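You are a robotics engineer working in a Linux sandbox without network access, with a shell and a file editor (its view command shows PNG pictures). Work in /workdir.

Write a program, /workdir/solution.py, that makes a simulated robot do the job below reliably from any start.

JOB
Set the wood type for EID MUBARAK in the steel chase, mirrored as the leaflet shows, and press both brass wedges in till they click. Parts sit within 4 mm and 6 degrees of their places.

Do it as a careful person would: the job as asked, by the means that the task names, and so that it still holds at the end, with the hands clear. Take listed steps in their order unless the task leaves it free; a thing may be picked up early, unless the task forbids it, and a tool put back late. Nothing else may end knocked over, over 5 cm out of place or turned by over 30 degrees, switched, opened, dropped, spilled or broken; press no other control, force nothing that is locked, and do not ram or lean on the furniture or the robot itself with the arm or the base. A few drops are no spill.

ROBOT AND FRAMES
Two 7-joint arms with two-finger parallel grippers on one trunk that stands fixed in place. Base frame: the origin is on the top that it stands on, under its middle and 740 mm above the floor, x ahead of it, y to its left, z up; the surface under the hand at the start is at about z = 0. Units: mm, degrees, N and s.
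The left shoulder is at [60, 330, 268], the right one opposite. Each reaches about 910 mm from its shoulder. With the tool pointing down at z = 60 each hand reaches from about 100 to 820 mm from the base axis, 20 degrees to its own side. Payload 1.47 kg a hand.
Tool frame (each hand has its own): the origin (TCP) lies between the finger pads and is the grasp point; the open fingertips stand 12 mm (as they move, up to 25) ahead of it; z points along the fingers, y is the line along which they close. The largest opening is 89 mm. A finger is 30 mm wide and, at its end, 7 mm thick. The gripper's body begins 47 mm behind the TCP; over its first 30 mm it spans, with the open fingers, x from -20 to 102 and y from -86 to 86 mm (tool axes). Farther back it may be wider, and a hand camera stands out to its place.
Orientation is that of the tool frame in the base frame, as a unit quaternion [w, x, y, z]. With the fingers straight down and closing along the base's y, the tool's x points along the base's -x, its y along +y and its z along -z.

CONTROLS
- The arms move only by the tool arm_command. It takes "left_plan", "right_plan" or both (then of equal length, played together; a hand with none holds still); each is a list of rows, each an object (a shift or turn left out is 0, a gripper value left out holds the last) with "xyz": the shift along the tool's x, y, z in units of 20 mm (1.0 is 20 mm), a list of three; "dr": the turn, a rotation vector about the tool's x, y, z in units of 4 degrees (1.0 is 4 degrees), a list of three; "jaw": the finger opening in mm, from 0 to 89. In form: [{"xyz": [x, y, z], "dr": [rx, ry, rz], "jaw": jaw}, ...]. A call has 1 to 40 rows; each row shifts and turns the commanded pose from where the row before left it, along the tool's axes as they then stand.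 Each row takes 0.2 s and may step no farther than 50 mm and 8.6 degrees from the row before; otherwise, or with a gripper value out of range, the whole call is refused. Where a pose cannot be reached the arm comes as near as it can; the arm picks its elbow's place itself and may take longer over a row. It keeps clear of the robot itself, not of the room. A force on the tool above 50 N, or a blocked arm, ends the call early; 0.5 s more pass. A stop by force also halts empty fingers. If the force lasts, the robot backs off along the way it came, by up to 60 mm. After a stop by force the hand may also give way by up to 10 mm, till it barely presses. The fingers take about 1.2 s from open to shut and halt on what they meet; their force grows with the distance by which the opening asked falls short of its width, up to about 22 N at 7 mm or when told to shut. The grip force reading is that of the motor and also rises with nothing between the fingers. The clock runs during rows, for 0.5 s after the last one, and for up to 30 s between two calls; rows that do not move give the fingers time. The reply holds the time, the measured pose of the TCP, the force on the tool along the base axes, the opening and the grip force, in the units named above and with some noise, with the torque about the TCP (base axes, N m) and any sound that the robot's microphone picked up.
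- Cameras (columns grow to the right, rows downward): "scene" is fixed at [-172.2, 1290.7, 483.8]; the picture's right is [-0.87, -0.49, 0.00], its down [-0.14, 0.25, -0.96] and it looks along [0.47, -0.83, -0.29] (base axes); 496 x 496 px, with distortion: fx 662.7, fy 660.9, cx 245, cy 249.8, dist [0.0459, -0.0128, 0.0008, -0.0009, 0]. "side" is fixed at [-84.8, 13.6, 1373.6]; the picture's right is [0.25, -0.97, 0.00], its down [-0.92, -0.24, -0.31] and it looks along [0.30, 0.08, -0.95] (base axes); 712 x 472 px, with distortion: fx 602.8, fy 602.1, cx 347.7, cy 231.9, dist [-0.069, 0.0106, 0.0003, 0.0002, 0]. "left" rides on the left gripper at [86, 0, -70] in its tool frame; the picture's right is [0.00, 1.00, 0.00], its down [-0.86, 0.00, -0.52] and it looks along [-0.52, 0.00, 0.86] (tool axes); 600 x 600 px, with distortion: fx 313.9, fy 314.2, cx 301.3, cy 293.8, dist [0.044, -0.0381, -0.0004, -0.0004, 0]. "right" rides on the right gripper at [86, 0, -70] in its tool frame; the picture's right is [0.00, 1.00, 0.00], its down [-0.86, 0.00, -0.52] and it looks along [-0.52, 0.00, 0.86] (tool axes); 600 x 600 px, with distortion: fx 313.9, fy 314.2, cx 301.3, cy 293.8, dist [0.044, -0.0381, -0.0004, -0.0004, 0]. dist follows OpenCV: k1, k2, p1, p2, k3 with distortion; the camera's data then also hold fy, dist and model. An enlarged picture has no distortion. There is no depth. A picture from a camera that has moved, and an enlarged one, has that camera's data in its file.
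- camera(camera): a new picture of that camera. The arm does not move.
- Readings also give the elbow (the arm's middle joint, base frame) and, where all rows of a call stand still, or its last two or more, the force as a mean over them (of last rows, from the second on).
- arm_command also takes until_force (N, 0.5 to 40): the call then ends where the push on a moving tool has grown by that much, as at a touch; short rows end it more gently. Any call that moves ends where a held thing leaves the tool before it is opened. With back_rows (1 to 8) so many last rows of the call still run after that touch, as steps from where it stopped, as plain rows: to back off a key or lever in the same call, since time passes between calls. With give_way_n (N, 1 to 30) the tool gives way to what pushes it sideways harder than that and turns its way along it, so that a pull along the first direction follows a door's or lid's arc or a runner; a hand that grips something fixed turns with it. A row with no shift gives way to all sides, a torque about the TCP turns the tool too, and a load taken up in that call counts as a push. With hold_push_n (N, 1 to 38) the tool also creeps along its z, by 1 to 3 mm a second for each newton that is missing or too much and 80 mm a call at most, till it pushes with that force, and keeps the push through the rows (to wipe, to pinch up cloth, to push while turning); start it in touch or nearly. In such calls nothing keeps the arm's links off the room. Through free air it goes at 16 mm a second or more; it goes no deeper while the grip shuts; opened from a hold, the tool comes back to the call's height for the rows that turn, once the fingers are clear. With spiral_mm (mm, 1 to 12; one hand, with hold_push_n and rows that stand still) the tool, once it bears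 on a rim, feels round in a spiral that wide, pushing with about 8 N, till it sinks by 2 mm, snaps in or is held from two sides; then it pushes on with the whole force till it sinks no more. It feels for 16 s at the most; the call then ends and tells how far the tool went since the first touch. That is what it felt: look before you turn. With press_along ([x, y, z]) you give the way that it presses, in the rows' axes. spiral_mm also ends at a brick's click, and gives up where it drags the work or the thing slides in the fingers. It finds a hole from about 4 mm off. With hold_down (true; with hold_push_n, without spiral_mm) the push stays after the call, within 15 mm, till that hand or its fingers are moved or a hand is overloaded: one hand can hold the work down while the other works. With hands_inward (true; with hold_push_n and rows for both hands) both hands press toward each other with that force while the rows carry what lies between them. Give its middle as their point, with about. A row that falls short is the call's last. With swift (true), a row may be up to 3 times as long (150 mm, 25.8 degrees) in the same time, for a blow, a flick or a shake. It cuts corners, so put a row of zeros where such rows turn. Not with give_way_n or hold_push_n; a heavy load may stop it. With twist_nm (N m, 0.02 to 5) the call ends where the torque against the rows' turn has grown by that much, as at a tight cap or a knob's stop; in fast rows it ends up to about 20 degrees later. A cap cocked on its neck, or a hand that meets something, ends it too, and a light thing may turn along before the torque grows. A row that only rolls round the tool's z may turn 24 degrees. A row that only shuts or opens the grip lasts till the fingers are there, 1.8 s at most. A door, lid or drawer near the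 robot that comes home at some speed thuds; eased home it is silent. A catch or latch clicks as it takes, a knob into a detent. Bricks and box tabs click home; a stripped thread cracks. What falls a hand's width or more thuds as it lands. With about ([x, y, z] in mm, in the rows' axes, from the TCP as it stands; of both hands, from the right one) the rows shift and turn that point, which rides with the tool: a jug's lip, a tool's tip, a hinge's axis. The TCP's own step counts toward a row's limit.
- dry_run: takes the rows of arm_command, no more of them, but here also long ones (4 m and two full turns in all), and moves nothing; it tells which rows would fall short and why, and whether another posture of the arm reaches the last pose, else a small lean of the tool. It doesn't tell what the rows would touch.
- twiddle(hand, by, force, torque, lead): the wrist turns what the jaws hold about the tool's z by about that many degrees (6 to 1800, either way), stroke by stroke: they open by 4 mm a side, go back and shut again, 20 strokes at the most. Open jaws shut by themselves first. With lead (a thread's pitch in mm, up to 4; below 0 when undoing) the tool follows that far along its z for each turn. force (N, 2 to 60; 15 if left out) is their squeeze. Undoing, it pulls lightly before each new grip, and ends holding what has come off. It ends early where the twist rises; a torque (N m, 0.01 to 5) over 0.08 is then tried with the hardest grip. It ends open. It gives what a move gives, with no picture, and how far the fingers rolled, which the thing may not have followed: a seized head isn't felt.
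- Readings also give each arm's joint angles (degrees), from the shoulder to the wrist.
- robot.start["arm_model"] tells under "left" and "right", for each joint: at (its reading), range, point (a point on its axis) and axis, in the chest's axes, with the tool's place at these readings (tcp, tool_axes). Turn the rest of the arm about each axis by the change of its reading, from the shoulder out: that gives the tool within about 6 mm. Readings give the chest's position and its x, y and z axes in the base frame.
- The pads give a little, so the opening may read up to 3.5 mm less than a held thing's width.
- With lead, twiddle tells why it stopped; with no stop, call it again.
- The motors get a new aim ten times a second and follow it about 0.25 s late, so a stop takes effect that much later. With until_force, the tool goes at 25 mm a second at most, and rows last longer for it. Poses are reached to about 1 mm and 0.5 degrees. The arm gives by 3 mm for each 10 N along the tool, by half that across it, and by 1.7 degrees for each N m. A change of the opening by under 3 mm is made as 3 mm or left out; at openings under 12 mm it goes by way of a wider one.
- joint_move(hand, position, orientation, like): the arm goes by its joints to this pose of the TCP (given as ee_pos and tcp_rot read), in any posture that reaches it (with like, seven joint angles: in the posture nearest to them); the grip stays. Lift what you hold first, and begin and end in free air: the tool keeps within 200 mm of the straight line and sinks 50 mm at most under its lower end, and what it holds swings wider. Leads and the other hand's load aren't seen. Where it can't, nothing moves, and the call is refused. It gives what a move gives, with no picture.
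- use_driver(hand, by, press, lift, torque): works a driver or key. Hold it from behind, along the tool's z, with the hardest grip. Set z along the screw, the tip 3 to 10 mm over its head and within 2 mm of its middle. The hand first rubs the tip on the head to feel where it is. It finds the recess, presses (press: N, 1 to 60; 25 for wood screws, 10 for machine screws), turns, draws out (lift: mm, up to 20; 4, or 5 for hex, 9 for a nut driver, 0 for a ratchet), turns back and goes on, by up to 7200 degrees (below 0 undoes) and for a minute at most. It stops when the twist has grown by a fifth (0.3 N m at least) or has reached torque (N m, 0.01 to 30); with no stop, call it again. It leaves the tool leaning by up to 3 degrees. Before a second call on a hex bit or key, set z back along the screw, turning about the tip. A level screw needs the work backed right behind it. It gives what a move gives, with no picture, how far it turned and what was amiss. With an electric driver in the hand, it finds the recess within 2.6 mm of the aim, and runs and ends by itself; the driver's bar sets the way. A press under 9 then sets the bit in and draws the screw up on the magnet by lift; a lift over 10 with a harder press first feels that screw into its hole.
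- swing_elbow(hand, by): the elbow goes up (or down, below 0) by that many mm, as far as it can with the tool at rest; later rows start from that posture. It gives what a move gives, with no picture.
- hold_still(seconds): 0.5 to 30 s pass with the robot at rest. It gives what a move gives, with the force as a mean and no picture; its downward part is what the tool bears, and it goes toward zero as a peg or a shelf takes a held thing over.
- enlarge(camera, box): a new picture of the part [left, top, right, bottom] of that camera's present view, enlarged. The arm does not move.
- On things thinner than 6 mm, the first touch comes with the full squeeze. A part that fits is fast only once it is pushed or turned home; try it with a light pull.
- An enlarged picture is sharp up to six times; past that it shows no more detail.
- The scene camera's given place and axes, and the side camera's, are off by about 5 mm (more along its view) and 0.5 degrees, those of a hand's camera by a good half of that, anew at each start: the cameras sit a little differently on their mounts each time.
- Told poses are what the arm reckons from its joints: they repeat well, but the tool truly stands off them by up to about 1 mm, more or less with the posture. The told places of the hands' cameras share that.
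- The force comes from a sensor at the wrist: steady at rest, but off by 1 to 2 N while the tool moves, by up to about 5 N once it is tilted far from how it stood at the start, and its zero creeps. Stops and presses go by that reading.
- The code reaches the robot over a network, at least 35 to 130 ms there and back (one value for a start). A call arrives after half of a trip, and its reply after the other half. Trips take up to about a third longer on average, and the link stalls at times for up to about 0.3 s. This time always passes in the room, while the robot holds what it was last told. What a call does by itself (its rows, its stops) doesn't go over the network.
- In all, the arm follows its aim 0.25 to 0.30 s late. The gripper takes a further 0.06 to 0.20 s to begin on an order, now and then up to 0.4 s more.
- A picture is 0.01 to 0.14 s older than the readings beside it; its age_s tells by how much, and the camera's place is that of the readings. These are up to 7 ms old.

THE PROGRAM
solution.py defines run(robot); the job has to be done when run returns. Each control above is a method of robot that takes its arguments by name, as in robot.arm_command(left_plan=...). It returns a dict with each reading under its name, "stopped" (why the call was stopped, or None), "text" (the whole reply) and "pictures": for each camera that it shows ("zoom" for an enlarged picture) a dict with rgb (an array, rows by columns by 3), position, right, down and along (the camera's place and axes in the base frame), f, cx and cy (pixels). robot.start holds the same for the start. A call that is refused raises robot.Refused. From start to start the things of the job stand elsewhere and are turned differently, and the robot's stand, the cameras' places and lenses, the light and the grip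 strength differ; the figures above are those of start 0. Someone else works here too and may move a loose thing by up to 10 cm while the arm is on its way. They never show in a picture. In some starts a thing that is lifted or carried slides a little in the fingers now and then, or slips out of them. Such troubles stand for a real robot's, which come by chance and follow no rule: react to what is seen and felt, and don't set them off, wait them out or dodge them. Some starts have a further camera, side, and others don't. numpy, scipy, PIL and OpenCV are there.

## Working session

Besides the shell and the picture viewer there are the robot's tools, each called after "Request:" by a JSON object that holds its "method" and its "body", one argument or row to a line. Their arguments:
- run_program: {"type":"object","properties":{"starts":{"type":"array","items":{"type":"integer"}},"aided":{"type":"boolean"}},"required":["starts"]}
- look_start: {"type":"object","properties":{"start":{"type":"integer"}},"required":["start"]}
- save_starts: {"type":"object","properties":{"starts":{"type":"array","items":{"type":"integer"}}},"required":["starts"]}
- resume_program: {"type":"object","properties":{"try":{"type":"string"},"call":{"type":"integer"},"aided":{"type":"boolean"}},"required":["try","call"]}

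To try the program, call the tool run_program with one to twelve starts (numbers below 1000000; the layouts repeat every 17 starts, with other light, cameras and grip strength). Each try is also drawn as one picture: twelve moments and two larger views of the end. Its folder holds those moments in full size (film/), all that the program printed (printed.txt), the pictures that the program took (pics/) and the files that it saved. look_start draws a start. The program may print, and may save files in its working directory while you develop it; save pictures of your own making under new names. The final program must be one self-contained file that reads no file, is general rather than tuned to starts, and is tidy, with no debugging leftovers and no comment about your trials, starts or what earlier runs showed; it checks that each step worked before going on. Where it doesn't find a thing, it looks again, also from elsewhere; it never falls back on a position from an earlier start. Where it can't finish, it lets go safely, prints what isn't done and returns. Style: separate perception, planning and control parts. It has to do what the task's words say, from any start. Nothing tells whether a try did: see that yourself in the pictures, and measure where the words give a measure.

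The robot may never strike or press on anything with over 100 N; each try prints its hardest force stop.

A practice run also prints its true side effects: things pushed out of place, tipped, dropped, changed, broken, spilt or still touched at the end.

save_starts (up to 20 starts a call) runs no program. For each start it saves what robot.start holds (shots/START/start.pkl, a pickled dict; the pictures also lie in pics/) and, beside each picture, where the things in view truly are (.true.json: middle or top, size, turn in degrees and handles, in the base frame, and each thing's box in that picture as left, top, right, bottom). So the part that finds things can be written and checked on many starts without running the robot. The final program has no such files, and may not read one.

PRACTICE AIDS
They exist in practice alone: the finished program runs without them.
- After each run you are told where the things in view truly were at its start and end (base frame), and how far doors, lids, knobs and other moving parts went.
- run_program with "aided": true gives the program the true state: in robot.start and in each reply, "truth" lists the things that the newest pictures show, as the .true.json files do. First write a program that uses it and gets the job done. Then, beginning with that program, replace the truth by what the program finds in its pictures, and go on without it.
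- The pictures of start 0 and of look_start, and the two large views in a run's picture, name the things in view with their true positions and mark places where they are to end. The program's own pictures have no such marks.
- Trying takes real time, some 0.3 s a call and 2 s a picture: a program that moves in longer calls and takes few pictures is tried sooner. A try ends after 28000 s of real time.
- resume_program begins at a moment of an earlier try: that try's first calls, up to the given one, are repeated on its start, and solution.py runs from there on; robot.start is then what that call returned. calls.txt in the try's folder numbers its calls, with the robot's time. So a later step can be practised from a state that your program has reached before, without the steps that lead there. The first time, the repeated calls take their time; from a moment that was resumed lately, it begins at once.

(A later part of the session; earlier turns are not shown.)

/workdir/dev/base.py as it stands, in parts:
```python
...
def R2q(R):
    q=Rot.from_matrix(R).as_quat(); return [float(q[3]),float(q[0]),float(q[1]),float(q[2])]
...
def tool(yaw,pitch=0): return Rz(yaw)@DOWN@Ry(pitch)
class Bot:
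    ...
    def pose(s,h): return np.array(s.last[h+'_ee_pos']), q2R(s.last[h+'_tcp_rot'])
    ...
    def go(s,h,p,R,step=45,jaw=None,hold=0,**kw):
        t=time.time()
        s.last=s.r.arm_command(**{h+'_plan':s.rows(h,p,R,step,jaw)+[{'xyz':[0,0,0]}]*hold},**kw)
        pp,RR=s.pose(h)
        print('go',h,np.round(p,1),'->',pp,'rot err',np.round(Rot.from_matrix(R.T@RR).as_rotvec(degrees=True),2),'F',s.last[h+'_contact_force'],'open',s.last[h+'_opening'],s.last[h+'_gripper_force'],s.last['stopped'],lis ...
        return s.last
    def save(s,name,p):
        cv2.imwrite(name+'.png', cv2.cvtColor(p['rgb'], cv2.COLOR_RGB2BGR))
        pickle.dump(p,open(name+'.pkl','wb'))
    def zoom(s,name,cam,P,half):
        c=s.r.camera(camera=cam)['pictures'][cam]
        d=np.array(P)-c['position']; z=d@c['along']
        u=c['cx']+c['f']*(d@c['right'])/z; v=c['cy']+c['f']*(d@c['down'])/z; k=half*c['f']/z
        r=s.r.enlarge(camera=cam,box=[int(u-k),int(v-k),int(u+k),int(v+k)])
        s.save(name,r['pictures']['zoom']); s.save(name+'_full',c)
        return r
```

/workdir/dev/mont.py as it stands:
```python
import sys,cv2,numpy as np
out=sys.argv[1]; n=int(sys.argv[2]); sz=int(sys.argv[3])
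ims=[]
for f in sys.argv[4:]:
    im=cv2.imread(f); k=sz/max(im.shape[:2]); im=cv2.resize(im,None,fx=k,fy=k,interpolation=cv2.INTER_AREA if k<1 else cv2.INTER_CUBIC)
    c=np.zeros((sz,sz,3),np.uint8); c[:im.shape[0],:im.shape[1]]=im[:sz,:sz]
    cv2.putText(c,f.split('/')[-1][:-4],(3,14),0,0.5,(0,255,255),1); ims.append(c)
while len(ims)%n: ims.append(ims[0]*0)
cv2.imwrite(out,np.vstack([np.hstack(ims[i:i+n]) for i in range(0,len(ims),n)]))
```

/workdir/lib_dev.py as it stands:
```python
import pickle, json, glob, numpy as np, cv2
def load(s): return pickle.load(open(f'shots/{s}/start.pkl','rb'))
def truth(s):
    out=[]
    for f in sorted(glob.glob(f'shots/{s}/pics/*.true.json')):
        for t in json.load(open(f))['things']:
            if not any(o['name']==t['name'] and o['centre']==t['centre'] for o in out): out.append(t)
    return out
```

View /workdir/pics/a.png

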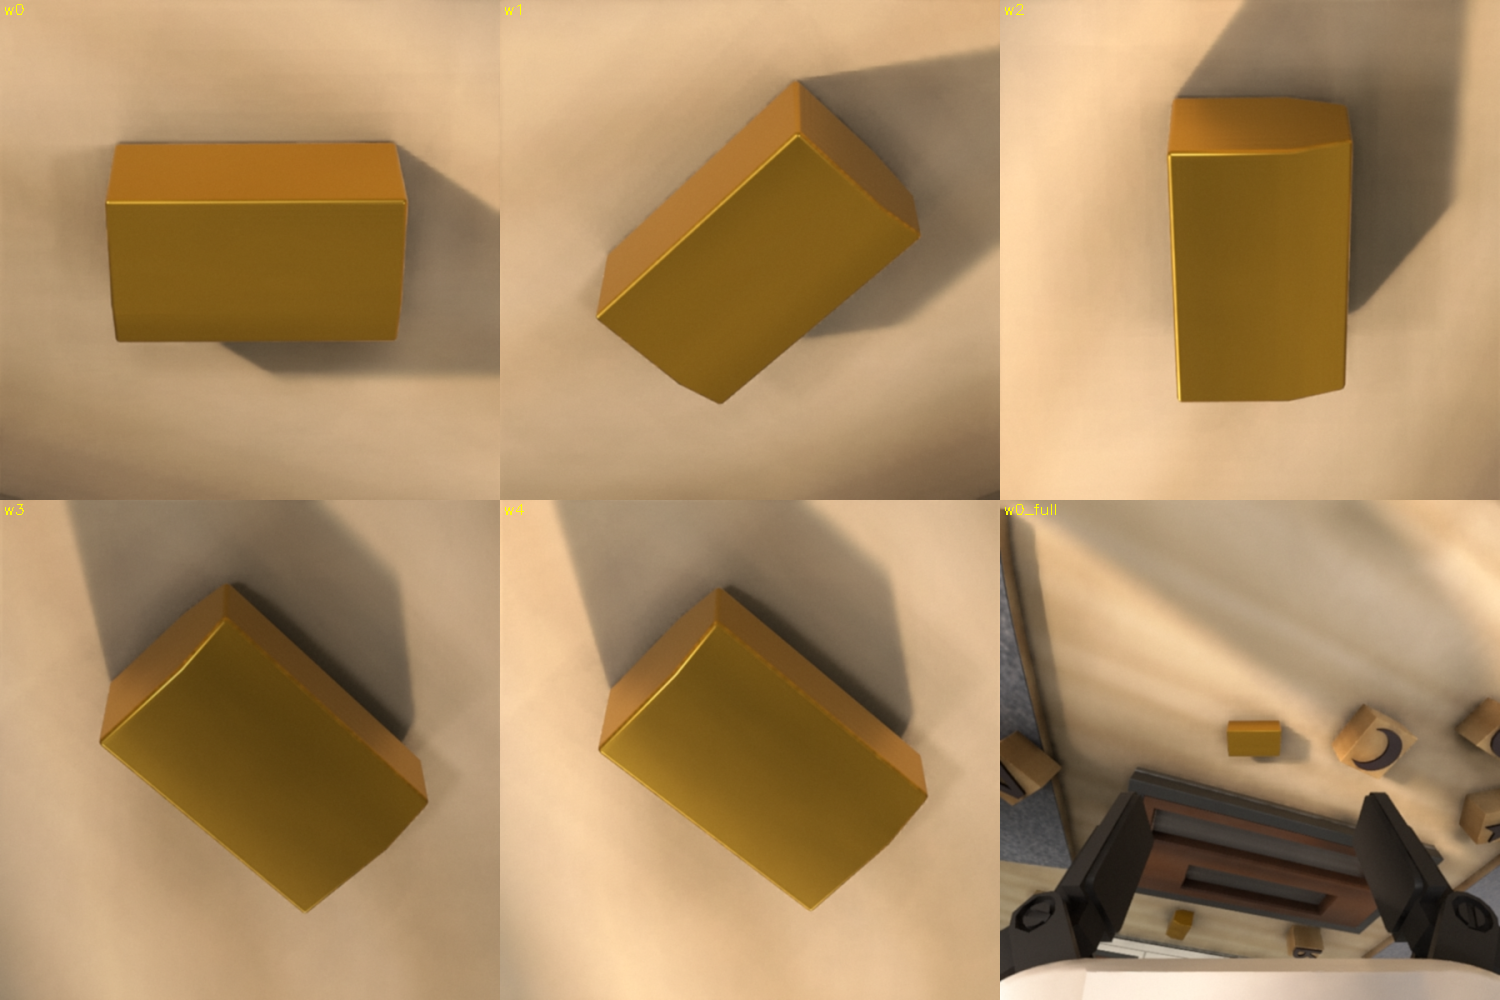

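```bash
cd /workdir; python3 - <<'E'
s=open('dev/base.py').read()
s=s.replace("box=[int(u-k),int(v-k),int(u+k),int(v+k)]","box=[max(0,int(u-k)),max(0,int(v-k)),min(c['rgb'].shape[1],int(u+k)),min(c['rgb'].shape[0],int(v+k))]")
open('dev/base.py','w').write(s)
E
cat > dev/t2.py <<'E'
def run(robot):
    b=Bot(robot)
    T=robot.start['truth']
    pickle.dump(T,open('truth.pkl','wb'))
    def above(h,P,d,yaw,pitch=None):
        R=tool(yaw,31.2 if pitch is None else pitch)
        cam=np.array(P)+[0,0,d]
        b.go(h,cam-R@[86,0,-70],R)
    b.go('left',[300,200,260],tool(0))
    b.go('right',[330,-400,300],tool(0))
    for i,t in enumerate(T):
        if 'block' not in t['name']: continue
        P=np.array(t['centre'])+[0,0,11.5]
        h='left' if P[1]>-100 else 'right'
        if h=='right': b.go('left',[300,300,260],tool(0))
        else: b.go('right',[330,-400,300],tool(0))
        above(h,P,190,0,0)
        b.zoom(f'b{i}',h,P,32)
    b.go('right',[330,-400,300],tool(0))
    P=np.array([330,1,15.])
    for j,(dx,dy) in enumerate([(0,0),(0,80),(0,-80),(-40,0)]):
        above('left',P+[dx,dy,0],230 if j==0 else 180,0,20)
        b.zoom(f'c{j}','left',P+[0,dy,0],140 if j==0 else 70)
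    b.go('left',[330,0,120],tool(90))
    b.zoom('g0','scene',[330,0,170],130)
    b.go('left',[330,0,120],tool(0))
    b.zoom('g1','scene',[330,0,170],130)
    b.go('left',[330,0,120],tool(90),jaw=34,hold=5)
    b.zoom('g2','scene',[330,0,150],60)
    b.zoom('g2h','left',[330,0,120],50)
    b.go('left',[330,0,120],tool(90),jaw=0,hold=5)
    b.zoom('g3','scene',[330,0,150],60)
    b.zoom('g3h','left',[330,0,120],50)
    r=robot.dry_run(left_plan=[{'xyz':[-30,0,0]},{'dr':[0,0,45]}])
    print(r)
E
cat dev/base.py dev/t2.py > solution.py
```

```text
(no output)
```

Request:
{"method": "run_program", "body": {
  "starts": [3],
  "aided": true
}}

```text
start 3: the program ran to its end; ended at 70 s after 80 calls; force stops 0; side effects: none; picture: runs/005_start3/film.png
truly, at the start (base frame, mm): steel type chase middle [330.0, 1.0, 8.0], turned -88.0 degrees; crescent type block middle [185.0, 8.0, 12.0], turned 84.0 degrees; letter e type block middle [429.0, 318.0, 20.0], turned 48.0 degrees; letter i type block middle [468.0, -187.0, 12.0], turned 176.0 degrees; letter d type block middle [150.0, 79.0, 12.0], turned 171.0 degrees; star type block middle [207.0, 133.0, 12.0], turned 124.0 degrees; letter m type block middle [376.0, -372.0, 12.0], turned -25.0 degrees; letter u type block middle [135.0, 266.0, 12.0], turned 58.0 degrees; letter b type block middle [380.0, -293.0, 20.0], turned -42.0 degrees; letter a type block middle [281.0, -199.0, 20.0], turned -38.0 degrees; letter r type block middle [439.0, 89.0, 12.0], turned -173.0 degrees; letter a type block middle [306.0, -292.0, 20.0], turned 84.0 degrees; letter k type block middle [452.0, 262.0, 20.0], turned -167.0 degrees; brass wedge middle [212.0, -62.0, 8.0], turned 21.0 degrees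; brass wedge middle [459.0, -53.0, 8.0], turned -93.0 degrees; type leaflet middle [619.0, -10.0, 133.0], turned -90.0 degrees
truly, at the end (base frame, mm): steel type chase middle [330.0, 1.0, 8.0], turned -88.0 degrees; crescent type block middle [185.0, 8.0, 12.0], turned 84.0 degrees; letter e type block middle [429.0, 318.0, 20.0], turned 48.0 degrees; letter i type block middle [468.0, -187.0, 12.0], turned 176.0 degrees; letter d type block middle [150.0, 79.0, 12.0], turned 171.0 degrees; star type block middle [207.0, 133.0, 12.0], turned 124.0 degrees; letter m type block middle [376.0, -372.0, 12.0], turned -25.0 degrees; letter u type block middle [135.0, 266.0, 12.0], turned 58.0 degrees; letter b type block middle [380.0, -293.0, 20.0], turned -42.0 degrees; letter a type block middle [281.0, -199.0, 20.0], turned -38.0 degrees; letter r type block middle [439.0, 89.0, 12.0], turned -173.0 degrees; letter a type block middle [306.0, -292.0, 20.0], turned 84.0 degrees; letter k type block middle [452.0, 262.0, 20.0], turned -167.0 degrees; brass wedge middle [212.0, -62.0, 8.0], turned 21.0 degrees; brass wedge middle [459.0, -53.0, 8.0], turned -93.0 degrees; type leaflet middle [619.0, -10.0, 133.0], turned -90.0 degrees
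)', 'left hand would fall short': 'row 2 (row 2: joint 2, 7 at its end (1 is at the shoulder); short by 1.0 mm and 83.0 degrees; another posture of the arm reaches the last pose)', 'truth': [{'name': 'steel type chase', 'centre': [330.0, 1.0, 8.0], 'size': [260.0, 136.0, 15.0], 'yaw': -88.0, 'tilt': 0, 'foot_top_z': [0.0, 15.0]}, {'name': 'crescent type block', 'centre': [185.0, 8.0, 12.0], 'size': [31.0, 34.0, 23.0], 'yaw': 84.0, 'tilt': 0, 'foot_top_z': [0.0, 23.0]}, {'name': 'letter e type block', 'centre': [429.0, 318.0, 20.0], 'size': [22.0, 34.0, 23.0], 'yaw': 48.0, 'tilt': 0, 'foot_top_z': [8.0, 31.0]}, {'name': 'letter i type block', 'centre': [468.0, -187.0, 12.0], 'size': [13.0, 34.0, 23.0], 'yaw': 176.0, 'tilt': 0, 'foot_top_z': [0.0, 23.0]}, {'name': 'letter d type block', 'centre': [150.0, 79.0, 12.0], 'size': [26.0, 34.0, 23.0], 'yaw': 171.0, 'tilt': 0, 'foot_top_z': [0.0, 23.0]}, {'name': 'star type block', 'centre': [207.0, 133.0, 12.0], 'size': [33.0, 34.0, 23.0], 'yaw': 124.0, 'tilt': 0, 'foot_top_z': [0.0, 23.0]}, {'name': 'letter m type block', 'centre': [376.0, -372.0, 12.0], 'size': [35.0, 34.0, 23.0], 'yaw': -25.0, 'tilt': 0, 'foot_top_z': [0.0, 23.0]}, {'name': 'letter u type block', 'centre': [135.0, 266.0, 12.0], 'size': [28.0, 34.0, 23.0], 'yaw': 58.0, 'tilt': 0, 'foot_top_z': [0.0, 23.0]}, {'name': 'letter b type block', 'centre': [380.0, -293.0, 20.0], 'size': [24.0, 34.0, 23.0], 'yaw': -42.0, 'tilt': 0, 'foot_top_z': [8.0, 31.0]}, {'name': 'letter a type block', 'centre': [281.0, -199.0, 20.0], 'size': [30.0, 34.0, 23.0], 'yaw': -38.0, 'tilt': 0, 'foot_top_z': [8.0, 31.0]}, {'name': 'letter r type block', 'centre': [439.0, 89.0, 12.0], 'size': [25.0, 34.0, 23.0], 'yaw': -173.0, 'tilt': 0, 'foot_top_z': [0.0, 23.0]}, {'name': 'letter a type block',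 'centre': [306.0, -292.0, 20.0], 'size': [30.0, 34.0, 23.0], 'yaw': 84.0, 'tilt': 0, 'foot_top_z': [8.0, 31.0]}, {'name': 'letter k type block', 'centre': [452.0, 262.0, 20.0], 'size': [28.0, 34.0, 23.0], 'yaw': -167.0, 'tilt': 0, 'foot_top_z': [8.0, 31.0]}, {'name': 'brass wedge', 'centre': [212.0, -62.0, 8.0], 'size': [15.0, 34.0, 21.0], 'yaw': 21.0, 'tilt': 90, 'foot_top_z': [0.0, 15.0]}, {'name': 'brass wedge', 'centre': [459.0, -53.0, 8.0], 'size': [15.0, 34.0, 21.0], 'yaw': -93.0, 'tilt': 90, 'foot_top_z': [0.0, 15.0]}, {'name': 'type leaflet', 'centre': [619.0, -10.0, 133.0], 'size': [420.0, 193.0, 265.0], 'yaw': -90.0, 'tilt': 0, 'foot_top_z': [0.0, 265.0]}], 'pictures': {}}
```

```bash
cd /workdir; R=runs/005_start3; grep '^go' $R/printed.txt | tail -9; tail -1 $R/printed.txt | head -c 700; python3 dev/mont.py pics/a.png 4 400 $R/b{1..12}.png; python3 dev/mont.py pics/b.png 3 600 $R/c{0,1,2}.png $R/g{0,1,2,2h,3,3h_full}.png
```

```text
go right [ 330 -400  300] -> [ 329.5 -399.7  300.6] rot err [-0.23  0.11  0.  ] F [0.4, 0.1, 0.2] open 88.7 0.0 None [] [53.9, -62.1, -40.5, 136.0, -35.2, 97.4, -153.2] real 0.9
go left [386.9   1.  149.8] -> [387.4   0.9 149.5] rot err [-0.09 -0.08 -0.13] F [1.9, -0.7, 0.3] open 88.7 0.1 None [] [157.2, -41.0, -105.0, 108.6, -24.6, 74.7, -117.7] real 2.4
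go left [386.9  81.   99.8] -> [386.6  81.7 100.2] rot err [ 0.   -0.08  0.  ] F [1.6, -0.9, 0.0] open 88.7 0.0 None [] [142.3, -39.8, -103.3, 122.3, -28.0, 67.5, -123.7] real 1.2
go left [386.9 -79.   99.8] -> [387.2 -79.3  99. ] rot err [-0.25  0.15  0.07] F [1.7, -0.8, -0.1] open 88.7 0.0 None [] [175.6, -52.4, -113.9, 96.8, -31.6, 73.3, -110.9] real 1.5
go left [346.9   1.   99.8] -> [346.1   1.  100.2] rot err [ 0.07 -0.3   0.25] F [2.0, -0.8, -0.1] open 88.7 0.1 None [] [155.0, -44.9, -103.5, 119.0, -30.7, 66.5, -111.6] real 1.0
go left [330   0 120] -> [330.3  -0.5 119.7] rot err [-0.24  0.24 -0.4 ] F [0.3, -0.1, -0.1] open 88.7 0.0 None [] [149.7, -6.7, -98.7, 135.1, -9.2, 44.2, -32.0] real 2.9
go left [330   0 120] -> [ 3.305e+02 -2.000e-01  1.195e+02] rot err [-0.11  0.23  0.23] F [0.4, 0.0, 0.0] open 88.7 0.0 None [] [145.3, -27.3, -91.7, 133.0, -35.5, 52.2, -103.1] real 3.2
go left [330   0 120] -> [3.302e+02 3.000e-01 1.196e+02] rot err [-0.   -0.16 -0.  ] F [0.3, -0.1, -0.3] open 34.1 0.2 None [] [150.5, -6.4, -99.4, 135.0, -9.2, 44.5, -32.3] real 4.1
go left [330   0 120] -> [330.1  -0.8 119.7] rot err [-0.   -0.16 -0.  ] F [0.4, -0.2, -0.1] open 0.0 21.7 None [] [151.1, -6.8, -99.9, 134.8, -9.8, 44.6, -31.8] real 1.9
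{'stopped': None, 'text': 'left hand would fall short: row 2 (row 2: joint 2, 7 at its end (1 is at the shoulder); short by 1.0 mm and 83.0 degrees; another posture of the arm reaches the last pose)', 'left hand would fall short': 'row 2 (row 2: joint 2, 7 at its end (1 is at the shoulder); short by 1.0 mm and 83.0 degrees; another posture of the arm reaches the last pose)', 'truth': [{'name': 'steel type chase', 'centre': [330.0, 1.0, 8.0], 'size': [260.0, 136.0, 15.0], 'yaw': -88.0, 'tilt': 0, 'foot_top_z': [0.0, 15.0]}, {'name': 'crescent type block', 'centre': [185.0, 8.0, 12.0], 'size': [31.0, 34.0, 23.0], 'yaw': 84.0, 'tilt': 0, 'foot_top_z': [0.0, 23.0]}, {'name': 'letter e type block
```

View /workdir/pics/a.png

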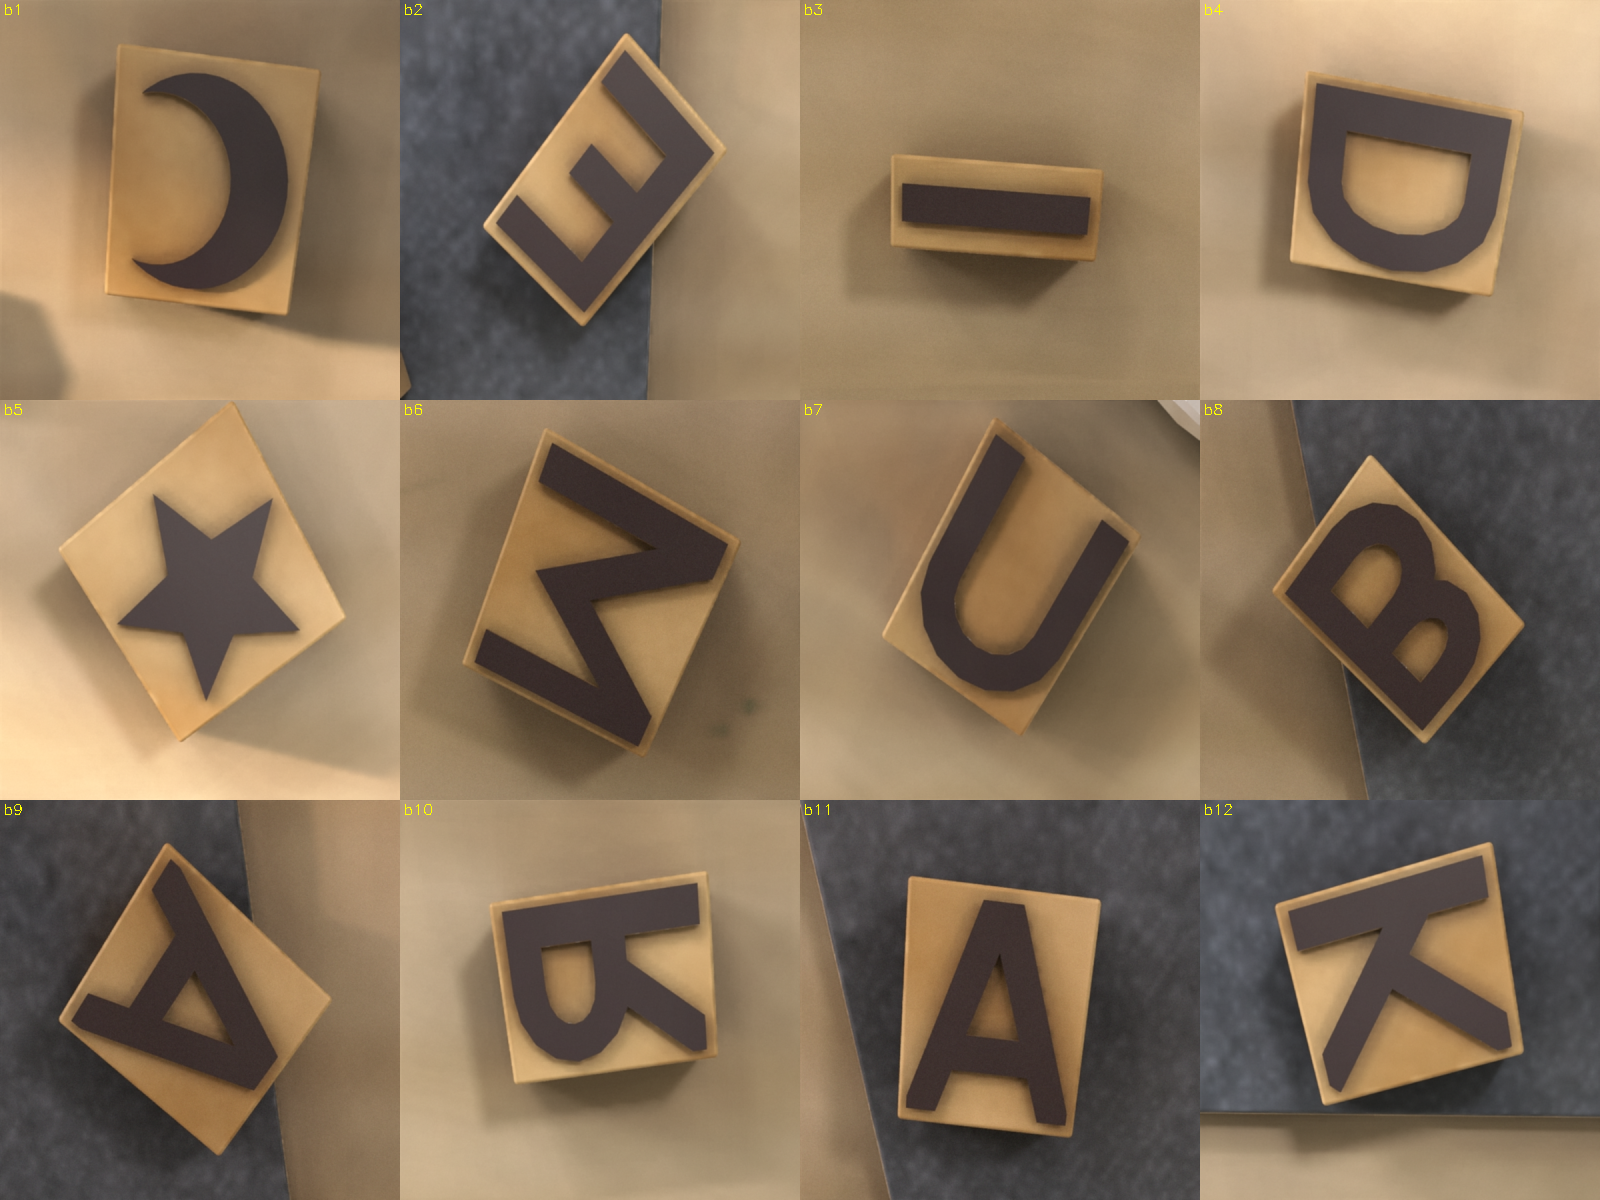

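View /workdir/pics/b.png

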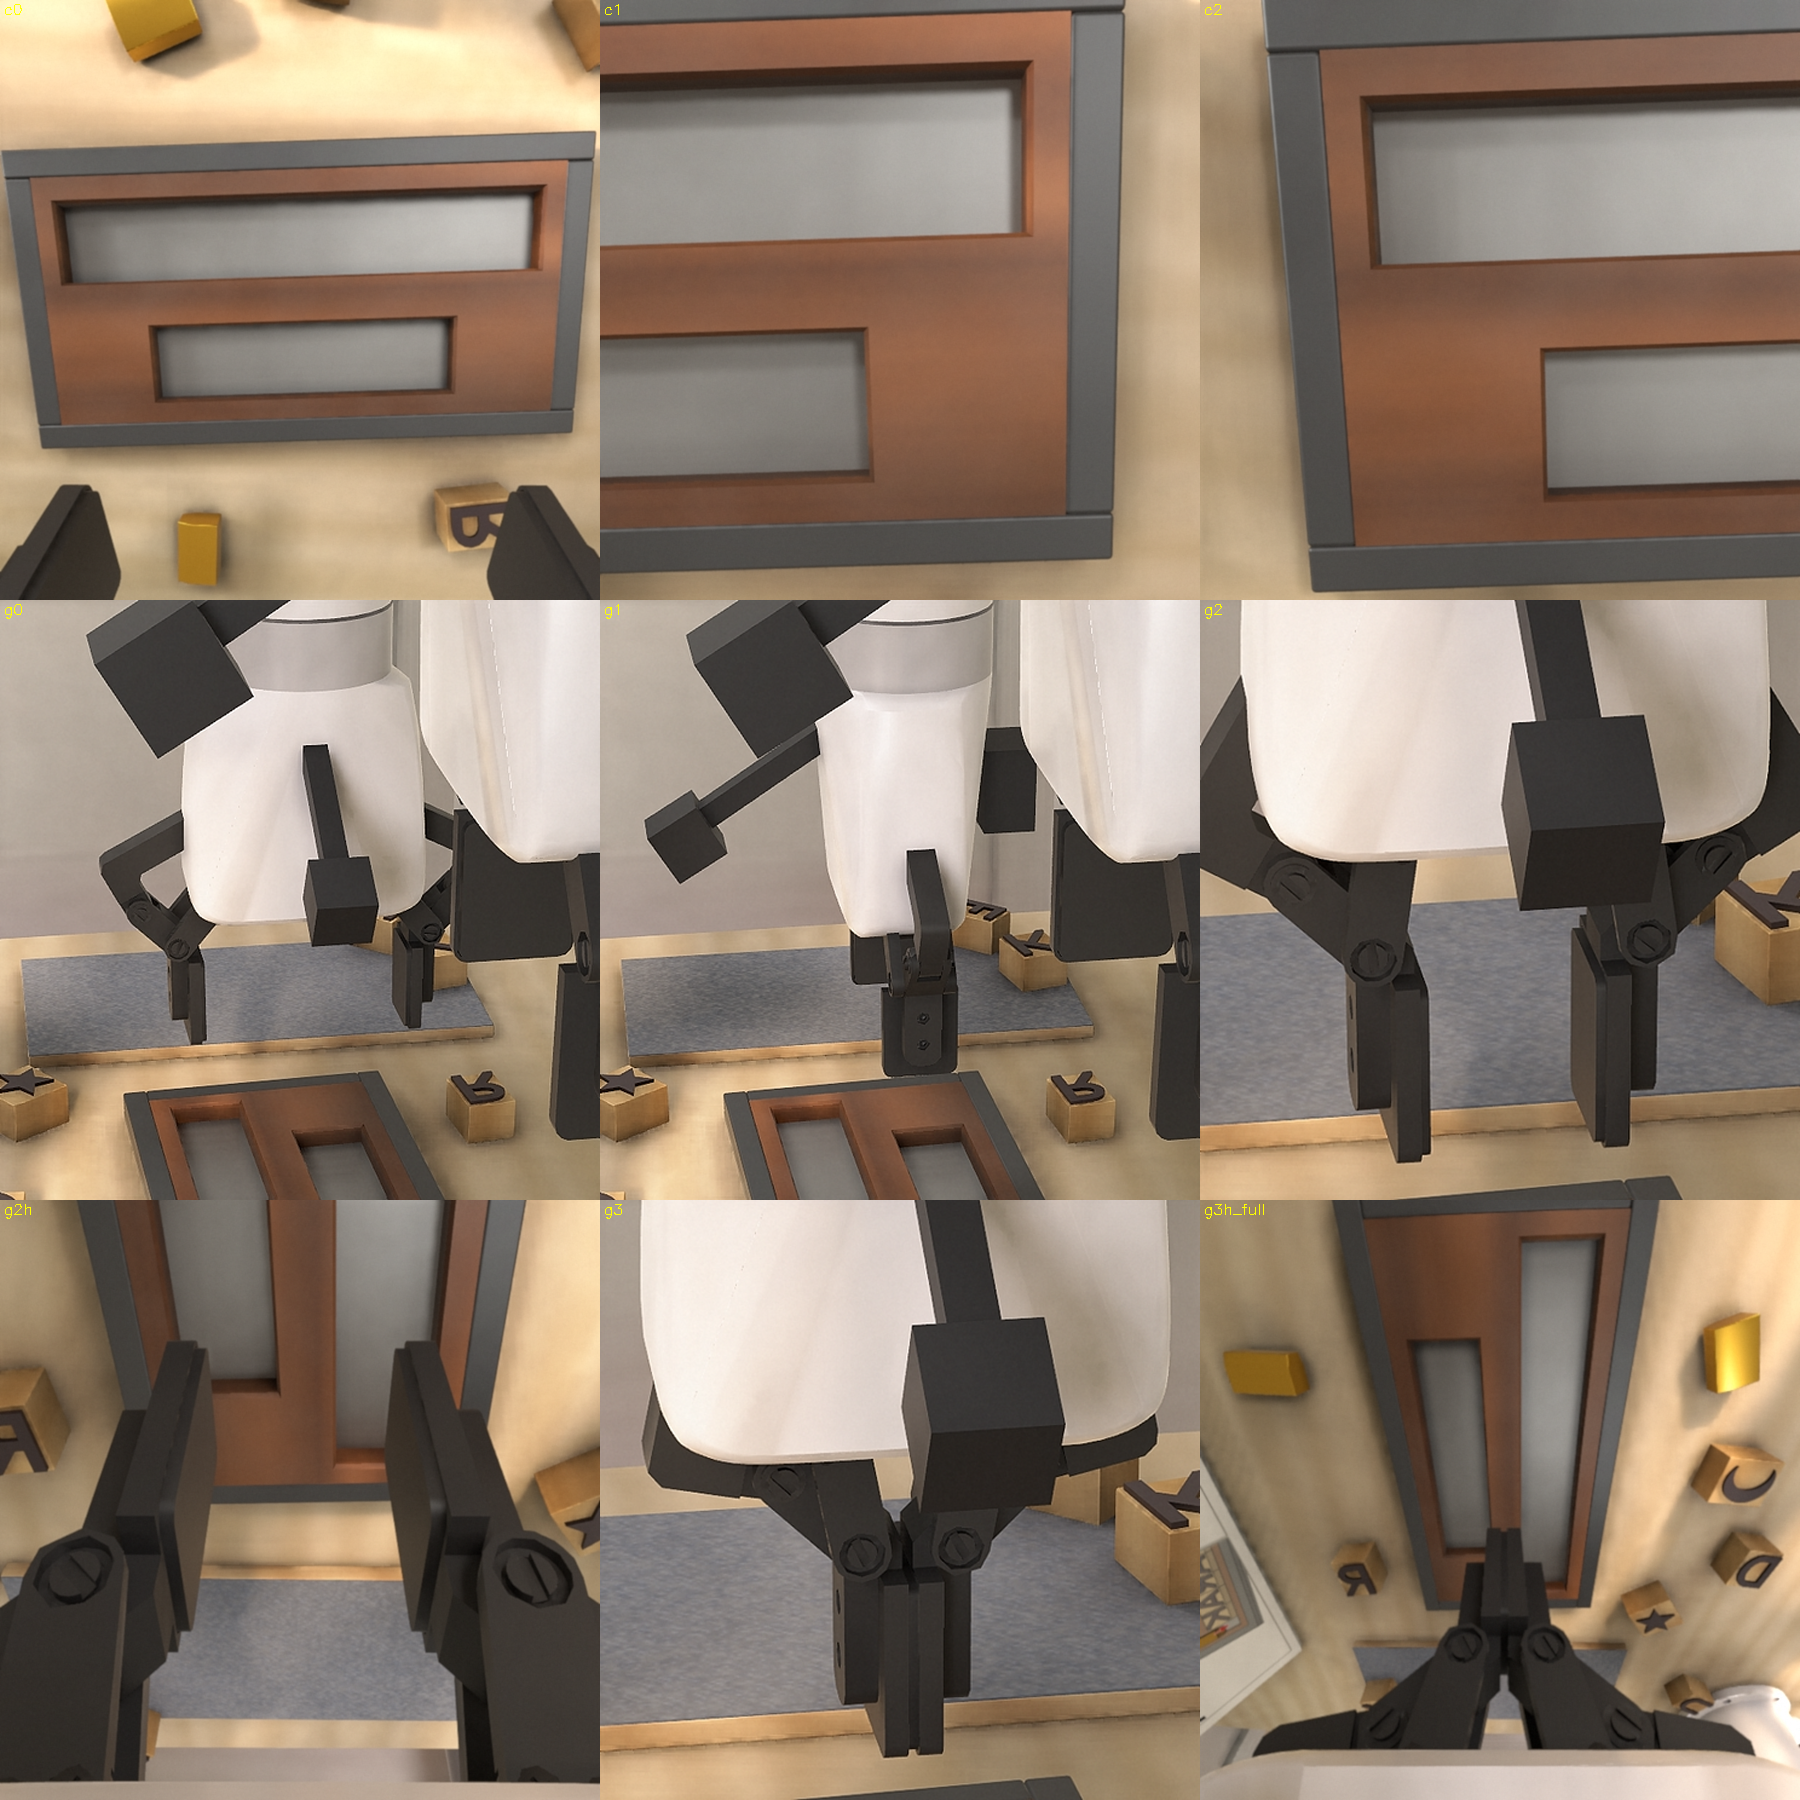

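```bash
cd /workdir; cat >> lib_dev.py <<'E'
from scipy.spatial.transform import Rotation as Rot
def Rz(a): return Rot.from_euler('z',a,degrees=True).as_matrix()
def proj(c,P):
    d=np.asarray(P,float)-c['position']; z=d@c['along']; x=d@c['right']/z; y=d@c['down']/z
    if 'dist' in c:
        k1,k2,p1,p2,k3=c['dist']; r2=x*x+y*y; k=1+k1*r2+k2*r2*r2
        x,y=x*k+2*p1*x*y+p2*(r2+2*x*x), y*k+p1*(r2+2*y*y)+2*p2*x*y
    return np.stack([c['cx']+c['f']*x,c['cy']+c.get('fy',c['f'])*y],-1)
def rect(c,P,R,hx,hy,s):
    xs=np.arange(-hx*s,hx*s+1)/s; ys=np.arange(hy*s,-hy*s-1,-1)/s
    X,Y=np.meshgrid(xs,ys); W=np.array(P)+X[...,None]*R[:,0]+Y[...,None]*R[:,1]
    uv=proj(c,W).astype(np.float32)
    return cv2.remap(c['rgb'],uv[...,0],uv[...,1],cv2.INTER_CUBIC)
def wr(f,im): cv2.imwrite(f,cv2.cvtColor(im,cv2.COLOR_RGB2BGR) if im.ndim==3 else im)
E
python3 - <<'E'
from lib_dev import *
R='runs/005_start3/'
ims=[]
for j in (1,2):
    c=pickle.load(open(R+f'c{j}.pkl','rb'))
    im=rect(c,[330,1,15],Rz(-88),140,75,6)
    ims.append(im)
im=np.where(ims[0].sum(2,keepdims=True)>0,ims[0],ims[1])
c=pickle.load(open(R+f'c0.pkl','rb'))
im2=rect(c,[330,1,15],Rz(-88),140,75,6)
for I in (im,im2):
  for x in range(-140,141,10): cv2.line(I,((x+140)*6,0),((x+140)*6,12 if x%50 else 30),(255,0,0),1)
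  for y in range(-70,71,10): cv2.line(I,(0,(75-y)*6),(12 if y%50 else 30,(75-y)*6),(255,0,0),1)
wr('pics/a.png',np.vstack([im,im2]))
E
```

```text
(no output)
```

View /workdir/pics/a.png

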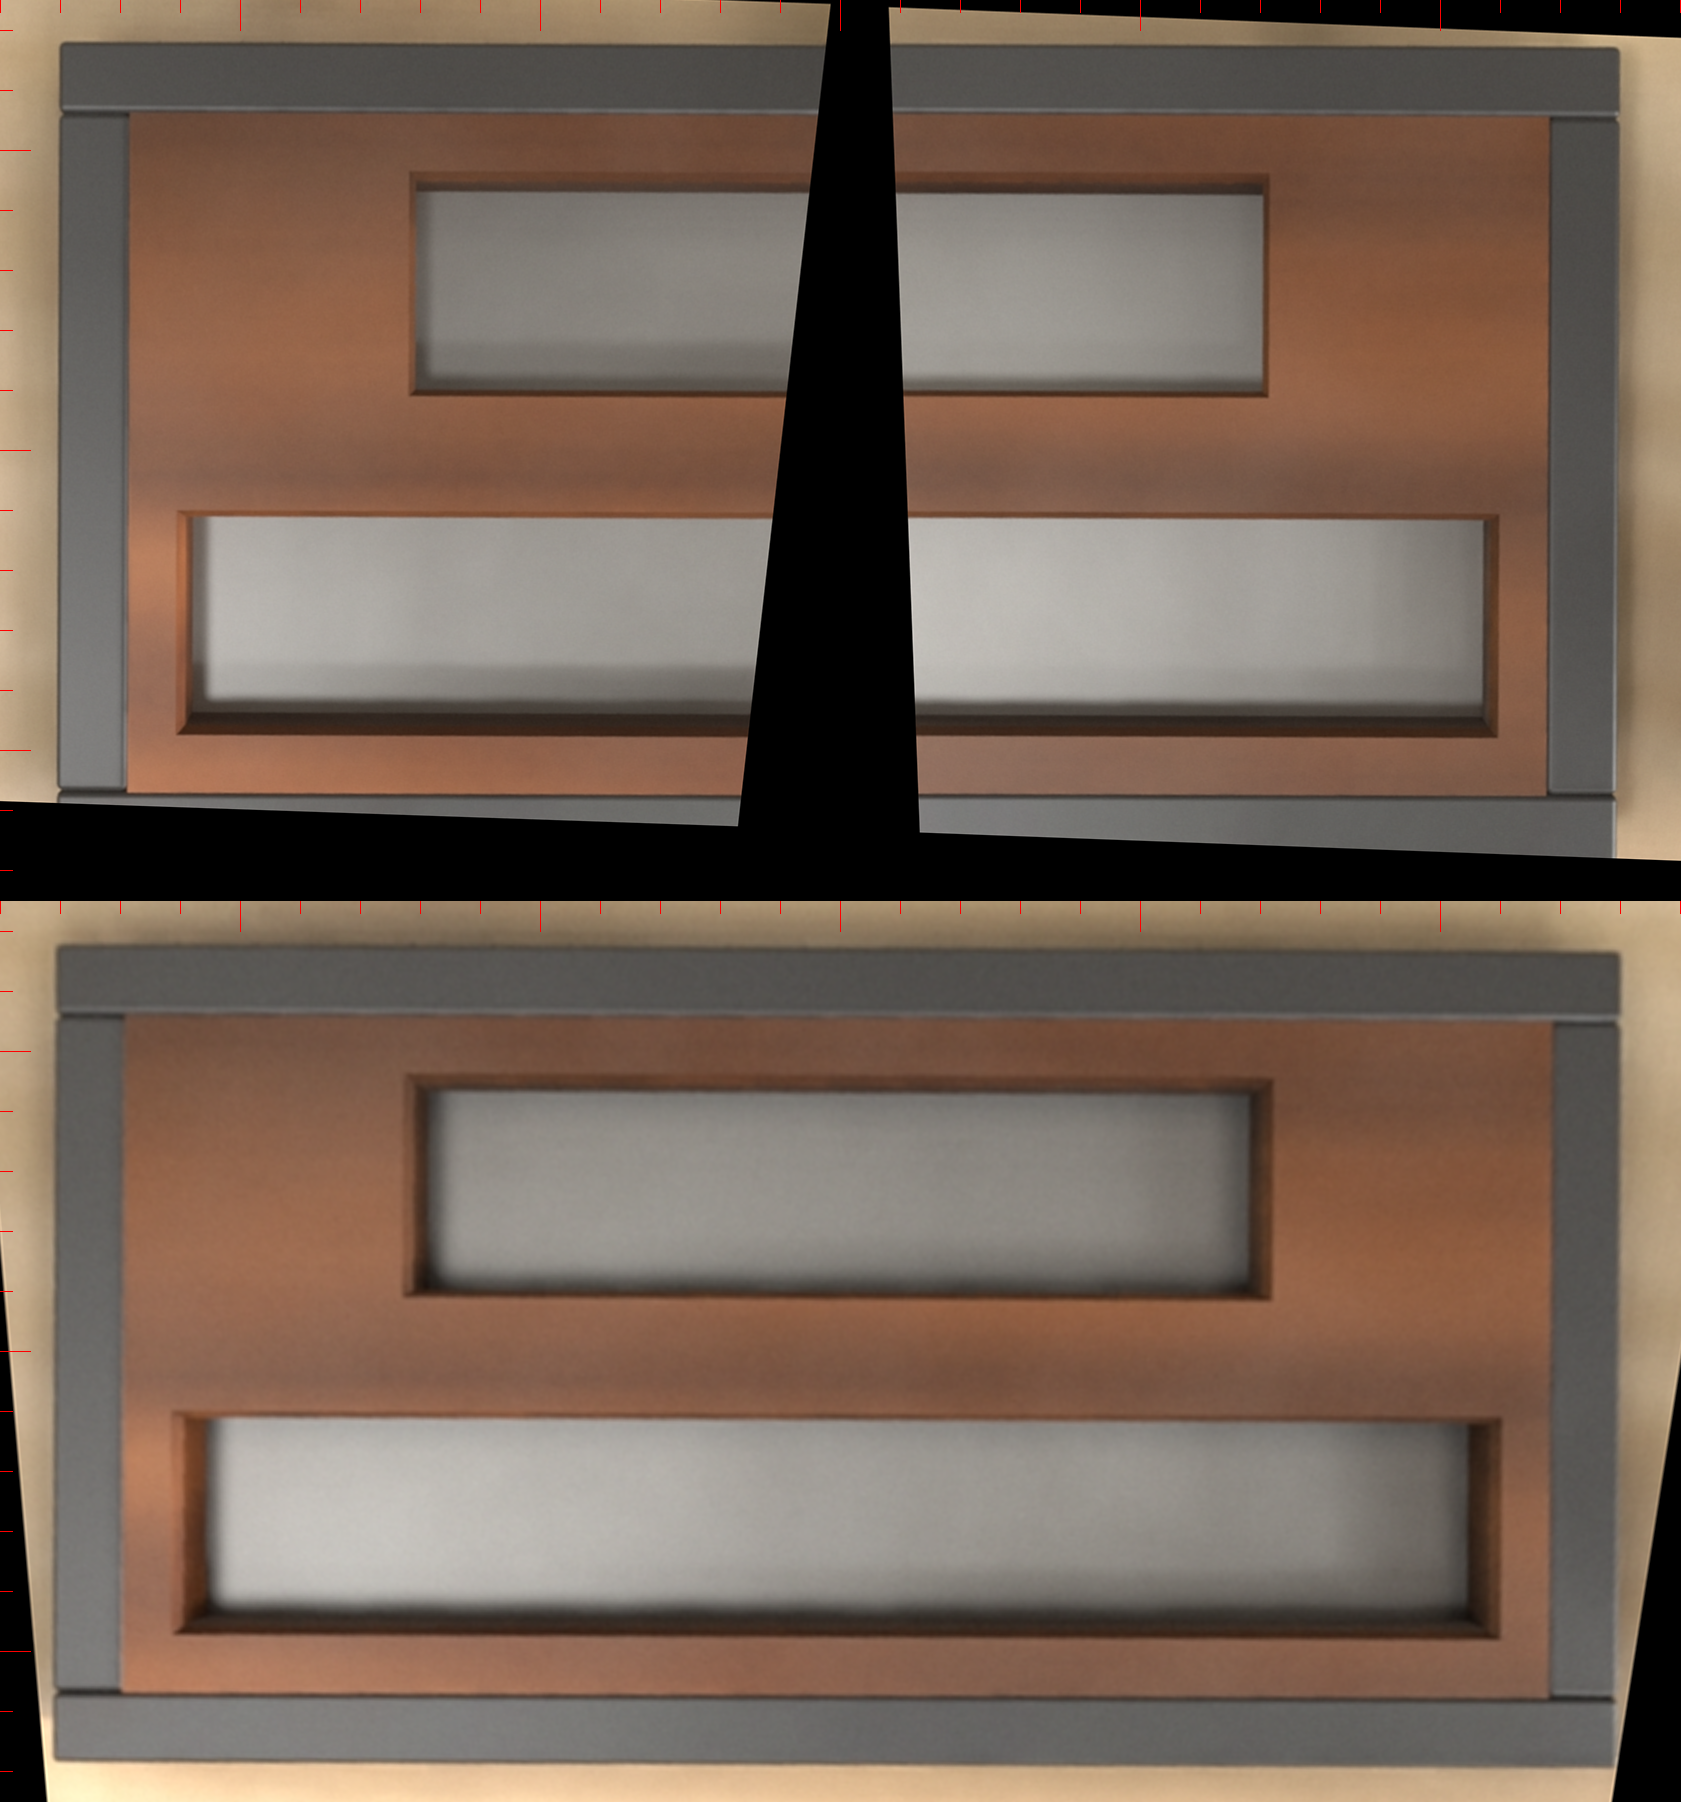

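```bash
cd /workdir; cat > dev/kin.py <<'E'
class Kin:
    def __init__(s,start,h):
        m=start['arm_model'][h]; C=np.array(start['chest axes']).T; c=np.array(start['chest position'])
        s.at=np.radians(m['at']); s.lim=np.radians(m['range'])
        s.pt=np.array(m['point'])@C.T+c; s.ax=np.array(m['axis'])@C.T; s.ax/=np.linalg.norm(s.ax,axis=1,keepdims=True)
        s.tcp=C@m['tcp']+c; s.R=Rot.from_matrix(C@np.array(m['tool_axes']).T).as_matrix()
    def fk(s,q):
        R=np.eye(3); t=np.zeros(3); P=[];A=[]
        for i in range(7):
            P.append(R@s.pt[i]+t); A.append(R@s.ax[i])
            Q=Rot.from_rotvec(s.ax[i]*(q[i]-s.at[i])).as_matrix()
            t=t+R@(s.pt[i]-Q@s.pt[i]); R=R@Q
        return R@s.tcp+t,R@s.R,np.array(P),np.array(A)
    def ik(s,p,R,q,pref=None):
        q=np.array(q,float)
        for it in range(150):
            pp,RR,P,A=s.fk(q)
            e=np.r_[(p-pp)/300,Rot.from_matrix(R@RR.T).as_rotvec()]
            J=np.vstack([np.cross(A,pp-P).T/300,A.T])
            Ji=J.T@np.linalg.inv(J@J.T+1e-4*np.eye(6))
            dq=Ji@e
            if pref is not None and it<100: dq+=(np.eye(7)-Ji@J)@(pref-q)*0.2
            dq*=min(1,0.3/np.abs(dq).max()); q=np.clip(q+dq,s.lim[:,0],s.lim[:,1])
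        return q,np.linalg.norm(e)
E
cat > dev/t3.py <<'E'
def run(robot):
    b=Bot(robot)
    h='left'; K=Kin(robot.start,h)
    def jm(p,R,pref):
        q,e=K.ik(np.array(p,float),R,np.radians(pref),np.radians(pref))
        t=time.time(); t0=b.last['t']
        try:
            b.last=robot.joint_move(hand=h,position=list(map(float,p)),orientation=R2q(R),like=list(np.degrees(q)))
            print('jm',np.round(np.degrees(q),1),round(e,4),'->',b.last[h+'_joint angles'],b.last[h+'_ee_pos'],b.last['stopped'],'sim %.1f real %.1f'%(b.last['t']-t0,time.time()-t), 'fk',np.round(K.fk(np.radians(b.last[h+'_joint angles']))[0],1))
        except robot.Refused as ex: print('refused',np.round(np.degrees(q),1),e,ex)
    b.go('right',[330,-450,300],tool(0))
    jm([300,200,150],tool(0),[20,-10,0,120,0,60,-150])
    print(b.last['text'])
    jm([300,100,100],tool(170),[20,-10,0,120,0,60,20])
    jm([300,100,100],tool(-60),[20,-10,0,120,0,60,140])
    jm([240,230,60],tool(90),[20,-10,0,120,0,60,-60])
    # finger tip depth
    for jaw in (88,60,42,34,20,0):
        b.go(h,[240,230,34],tool(90),jaw=jaw,hold=5)
        b.go(h,[240,230,5],tool(90),step=3,until_force=3)
        b.last=robot.hold_still(seconds=0.5); print('   jaw',jaw,b.last[h+'_ee_pos'],b.last[h+'_contact_force'])
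    b.go(h,[240,230,80],tool(90))
    b.go(h,[302,0,60],tool(92))
    b.go(h,[302,0,15],tool(92),step=3,until_force=3)
    b.last=robot.hold_still(seconds=0.5); print('   floor',b.last[h+'_ee_pos'],b.last[h+'_contact_force'])
    p=b.pose(h)[0]+[0,0,3]
    b.go(h,p,tool(92))
    for F in (3,5,8,12):
        b.go(h,p+[-16,0,0],tool(92),step=1,until_force=F)
        b.last=robot.hold_still(seconds=0.5); print('   side',b.last[h+'_ee_pos'],b.last[h+'_contact_force'])
    b.go(h,p,tool(92))
    b.go(h,p+[0,0,40],tool(92))
    b.go(h,[330,0,60],tool(92))
    b.go(h,[330,0,15],tool(92),step=3,until_force=3)
    b.last=robot.hold_still(seconds=0.5); print('   rim',b.last[h+'_ee_pos'],b.last[h+'_contact_force'])
    b.go(h,[330,0,150],tool(92),jaw=88)
    # small moves
    for d in ([0.5,0,0],[0.5,0,0],[0,0.5,0],[0,-1,0],[0,0,-1],[0,0,-20],[0,0,0]):
        p,R=b.pose(h); b.go(h,p+d,R,hold=2)
    b.go(h,[250,100,250],tool(150,-20))
    b.save('m0',robot.camera(camera='left')['pictures']['left'])
    b.go(h,[230,150,120],tool(-140+360,-45))
    b.save('m1',robot.camera(camera='left')['pictures']['left'])
E
cat dev/base.py dev/kin.py dev/t3.py > solution.py
```

```text
(no output)
```

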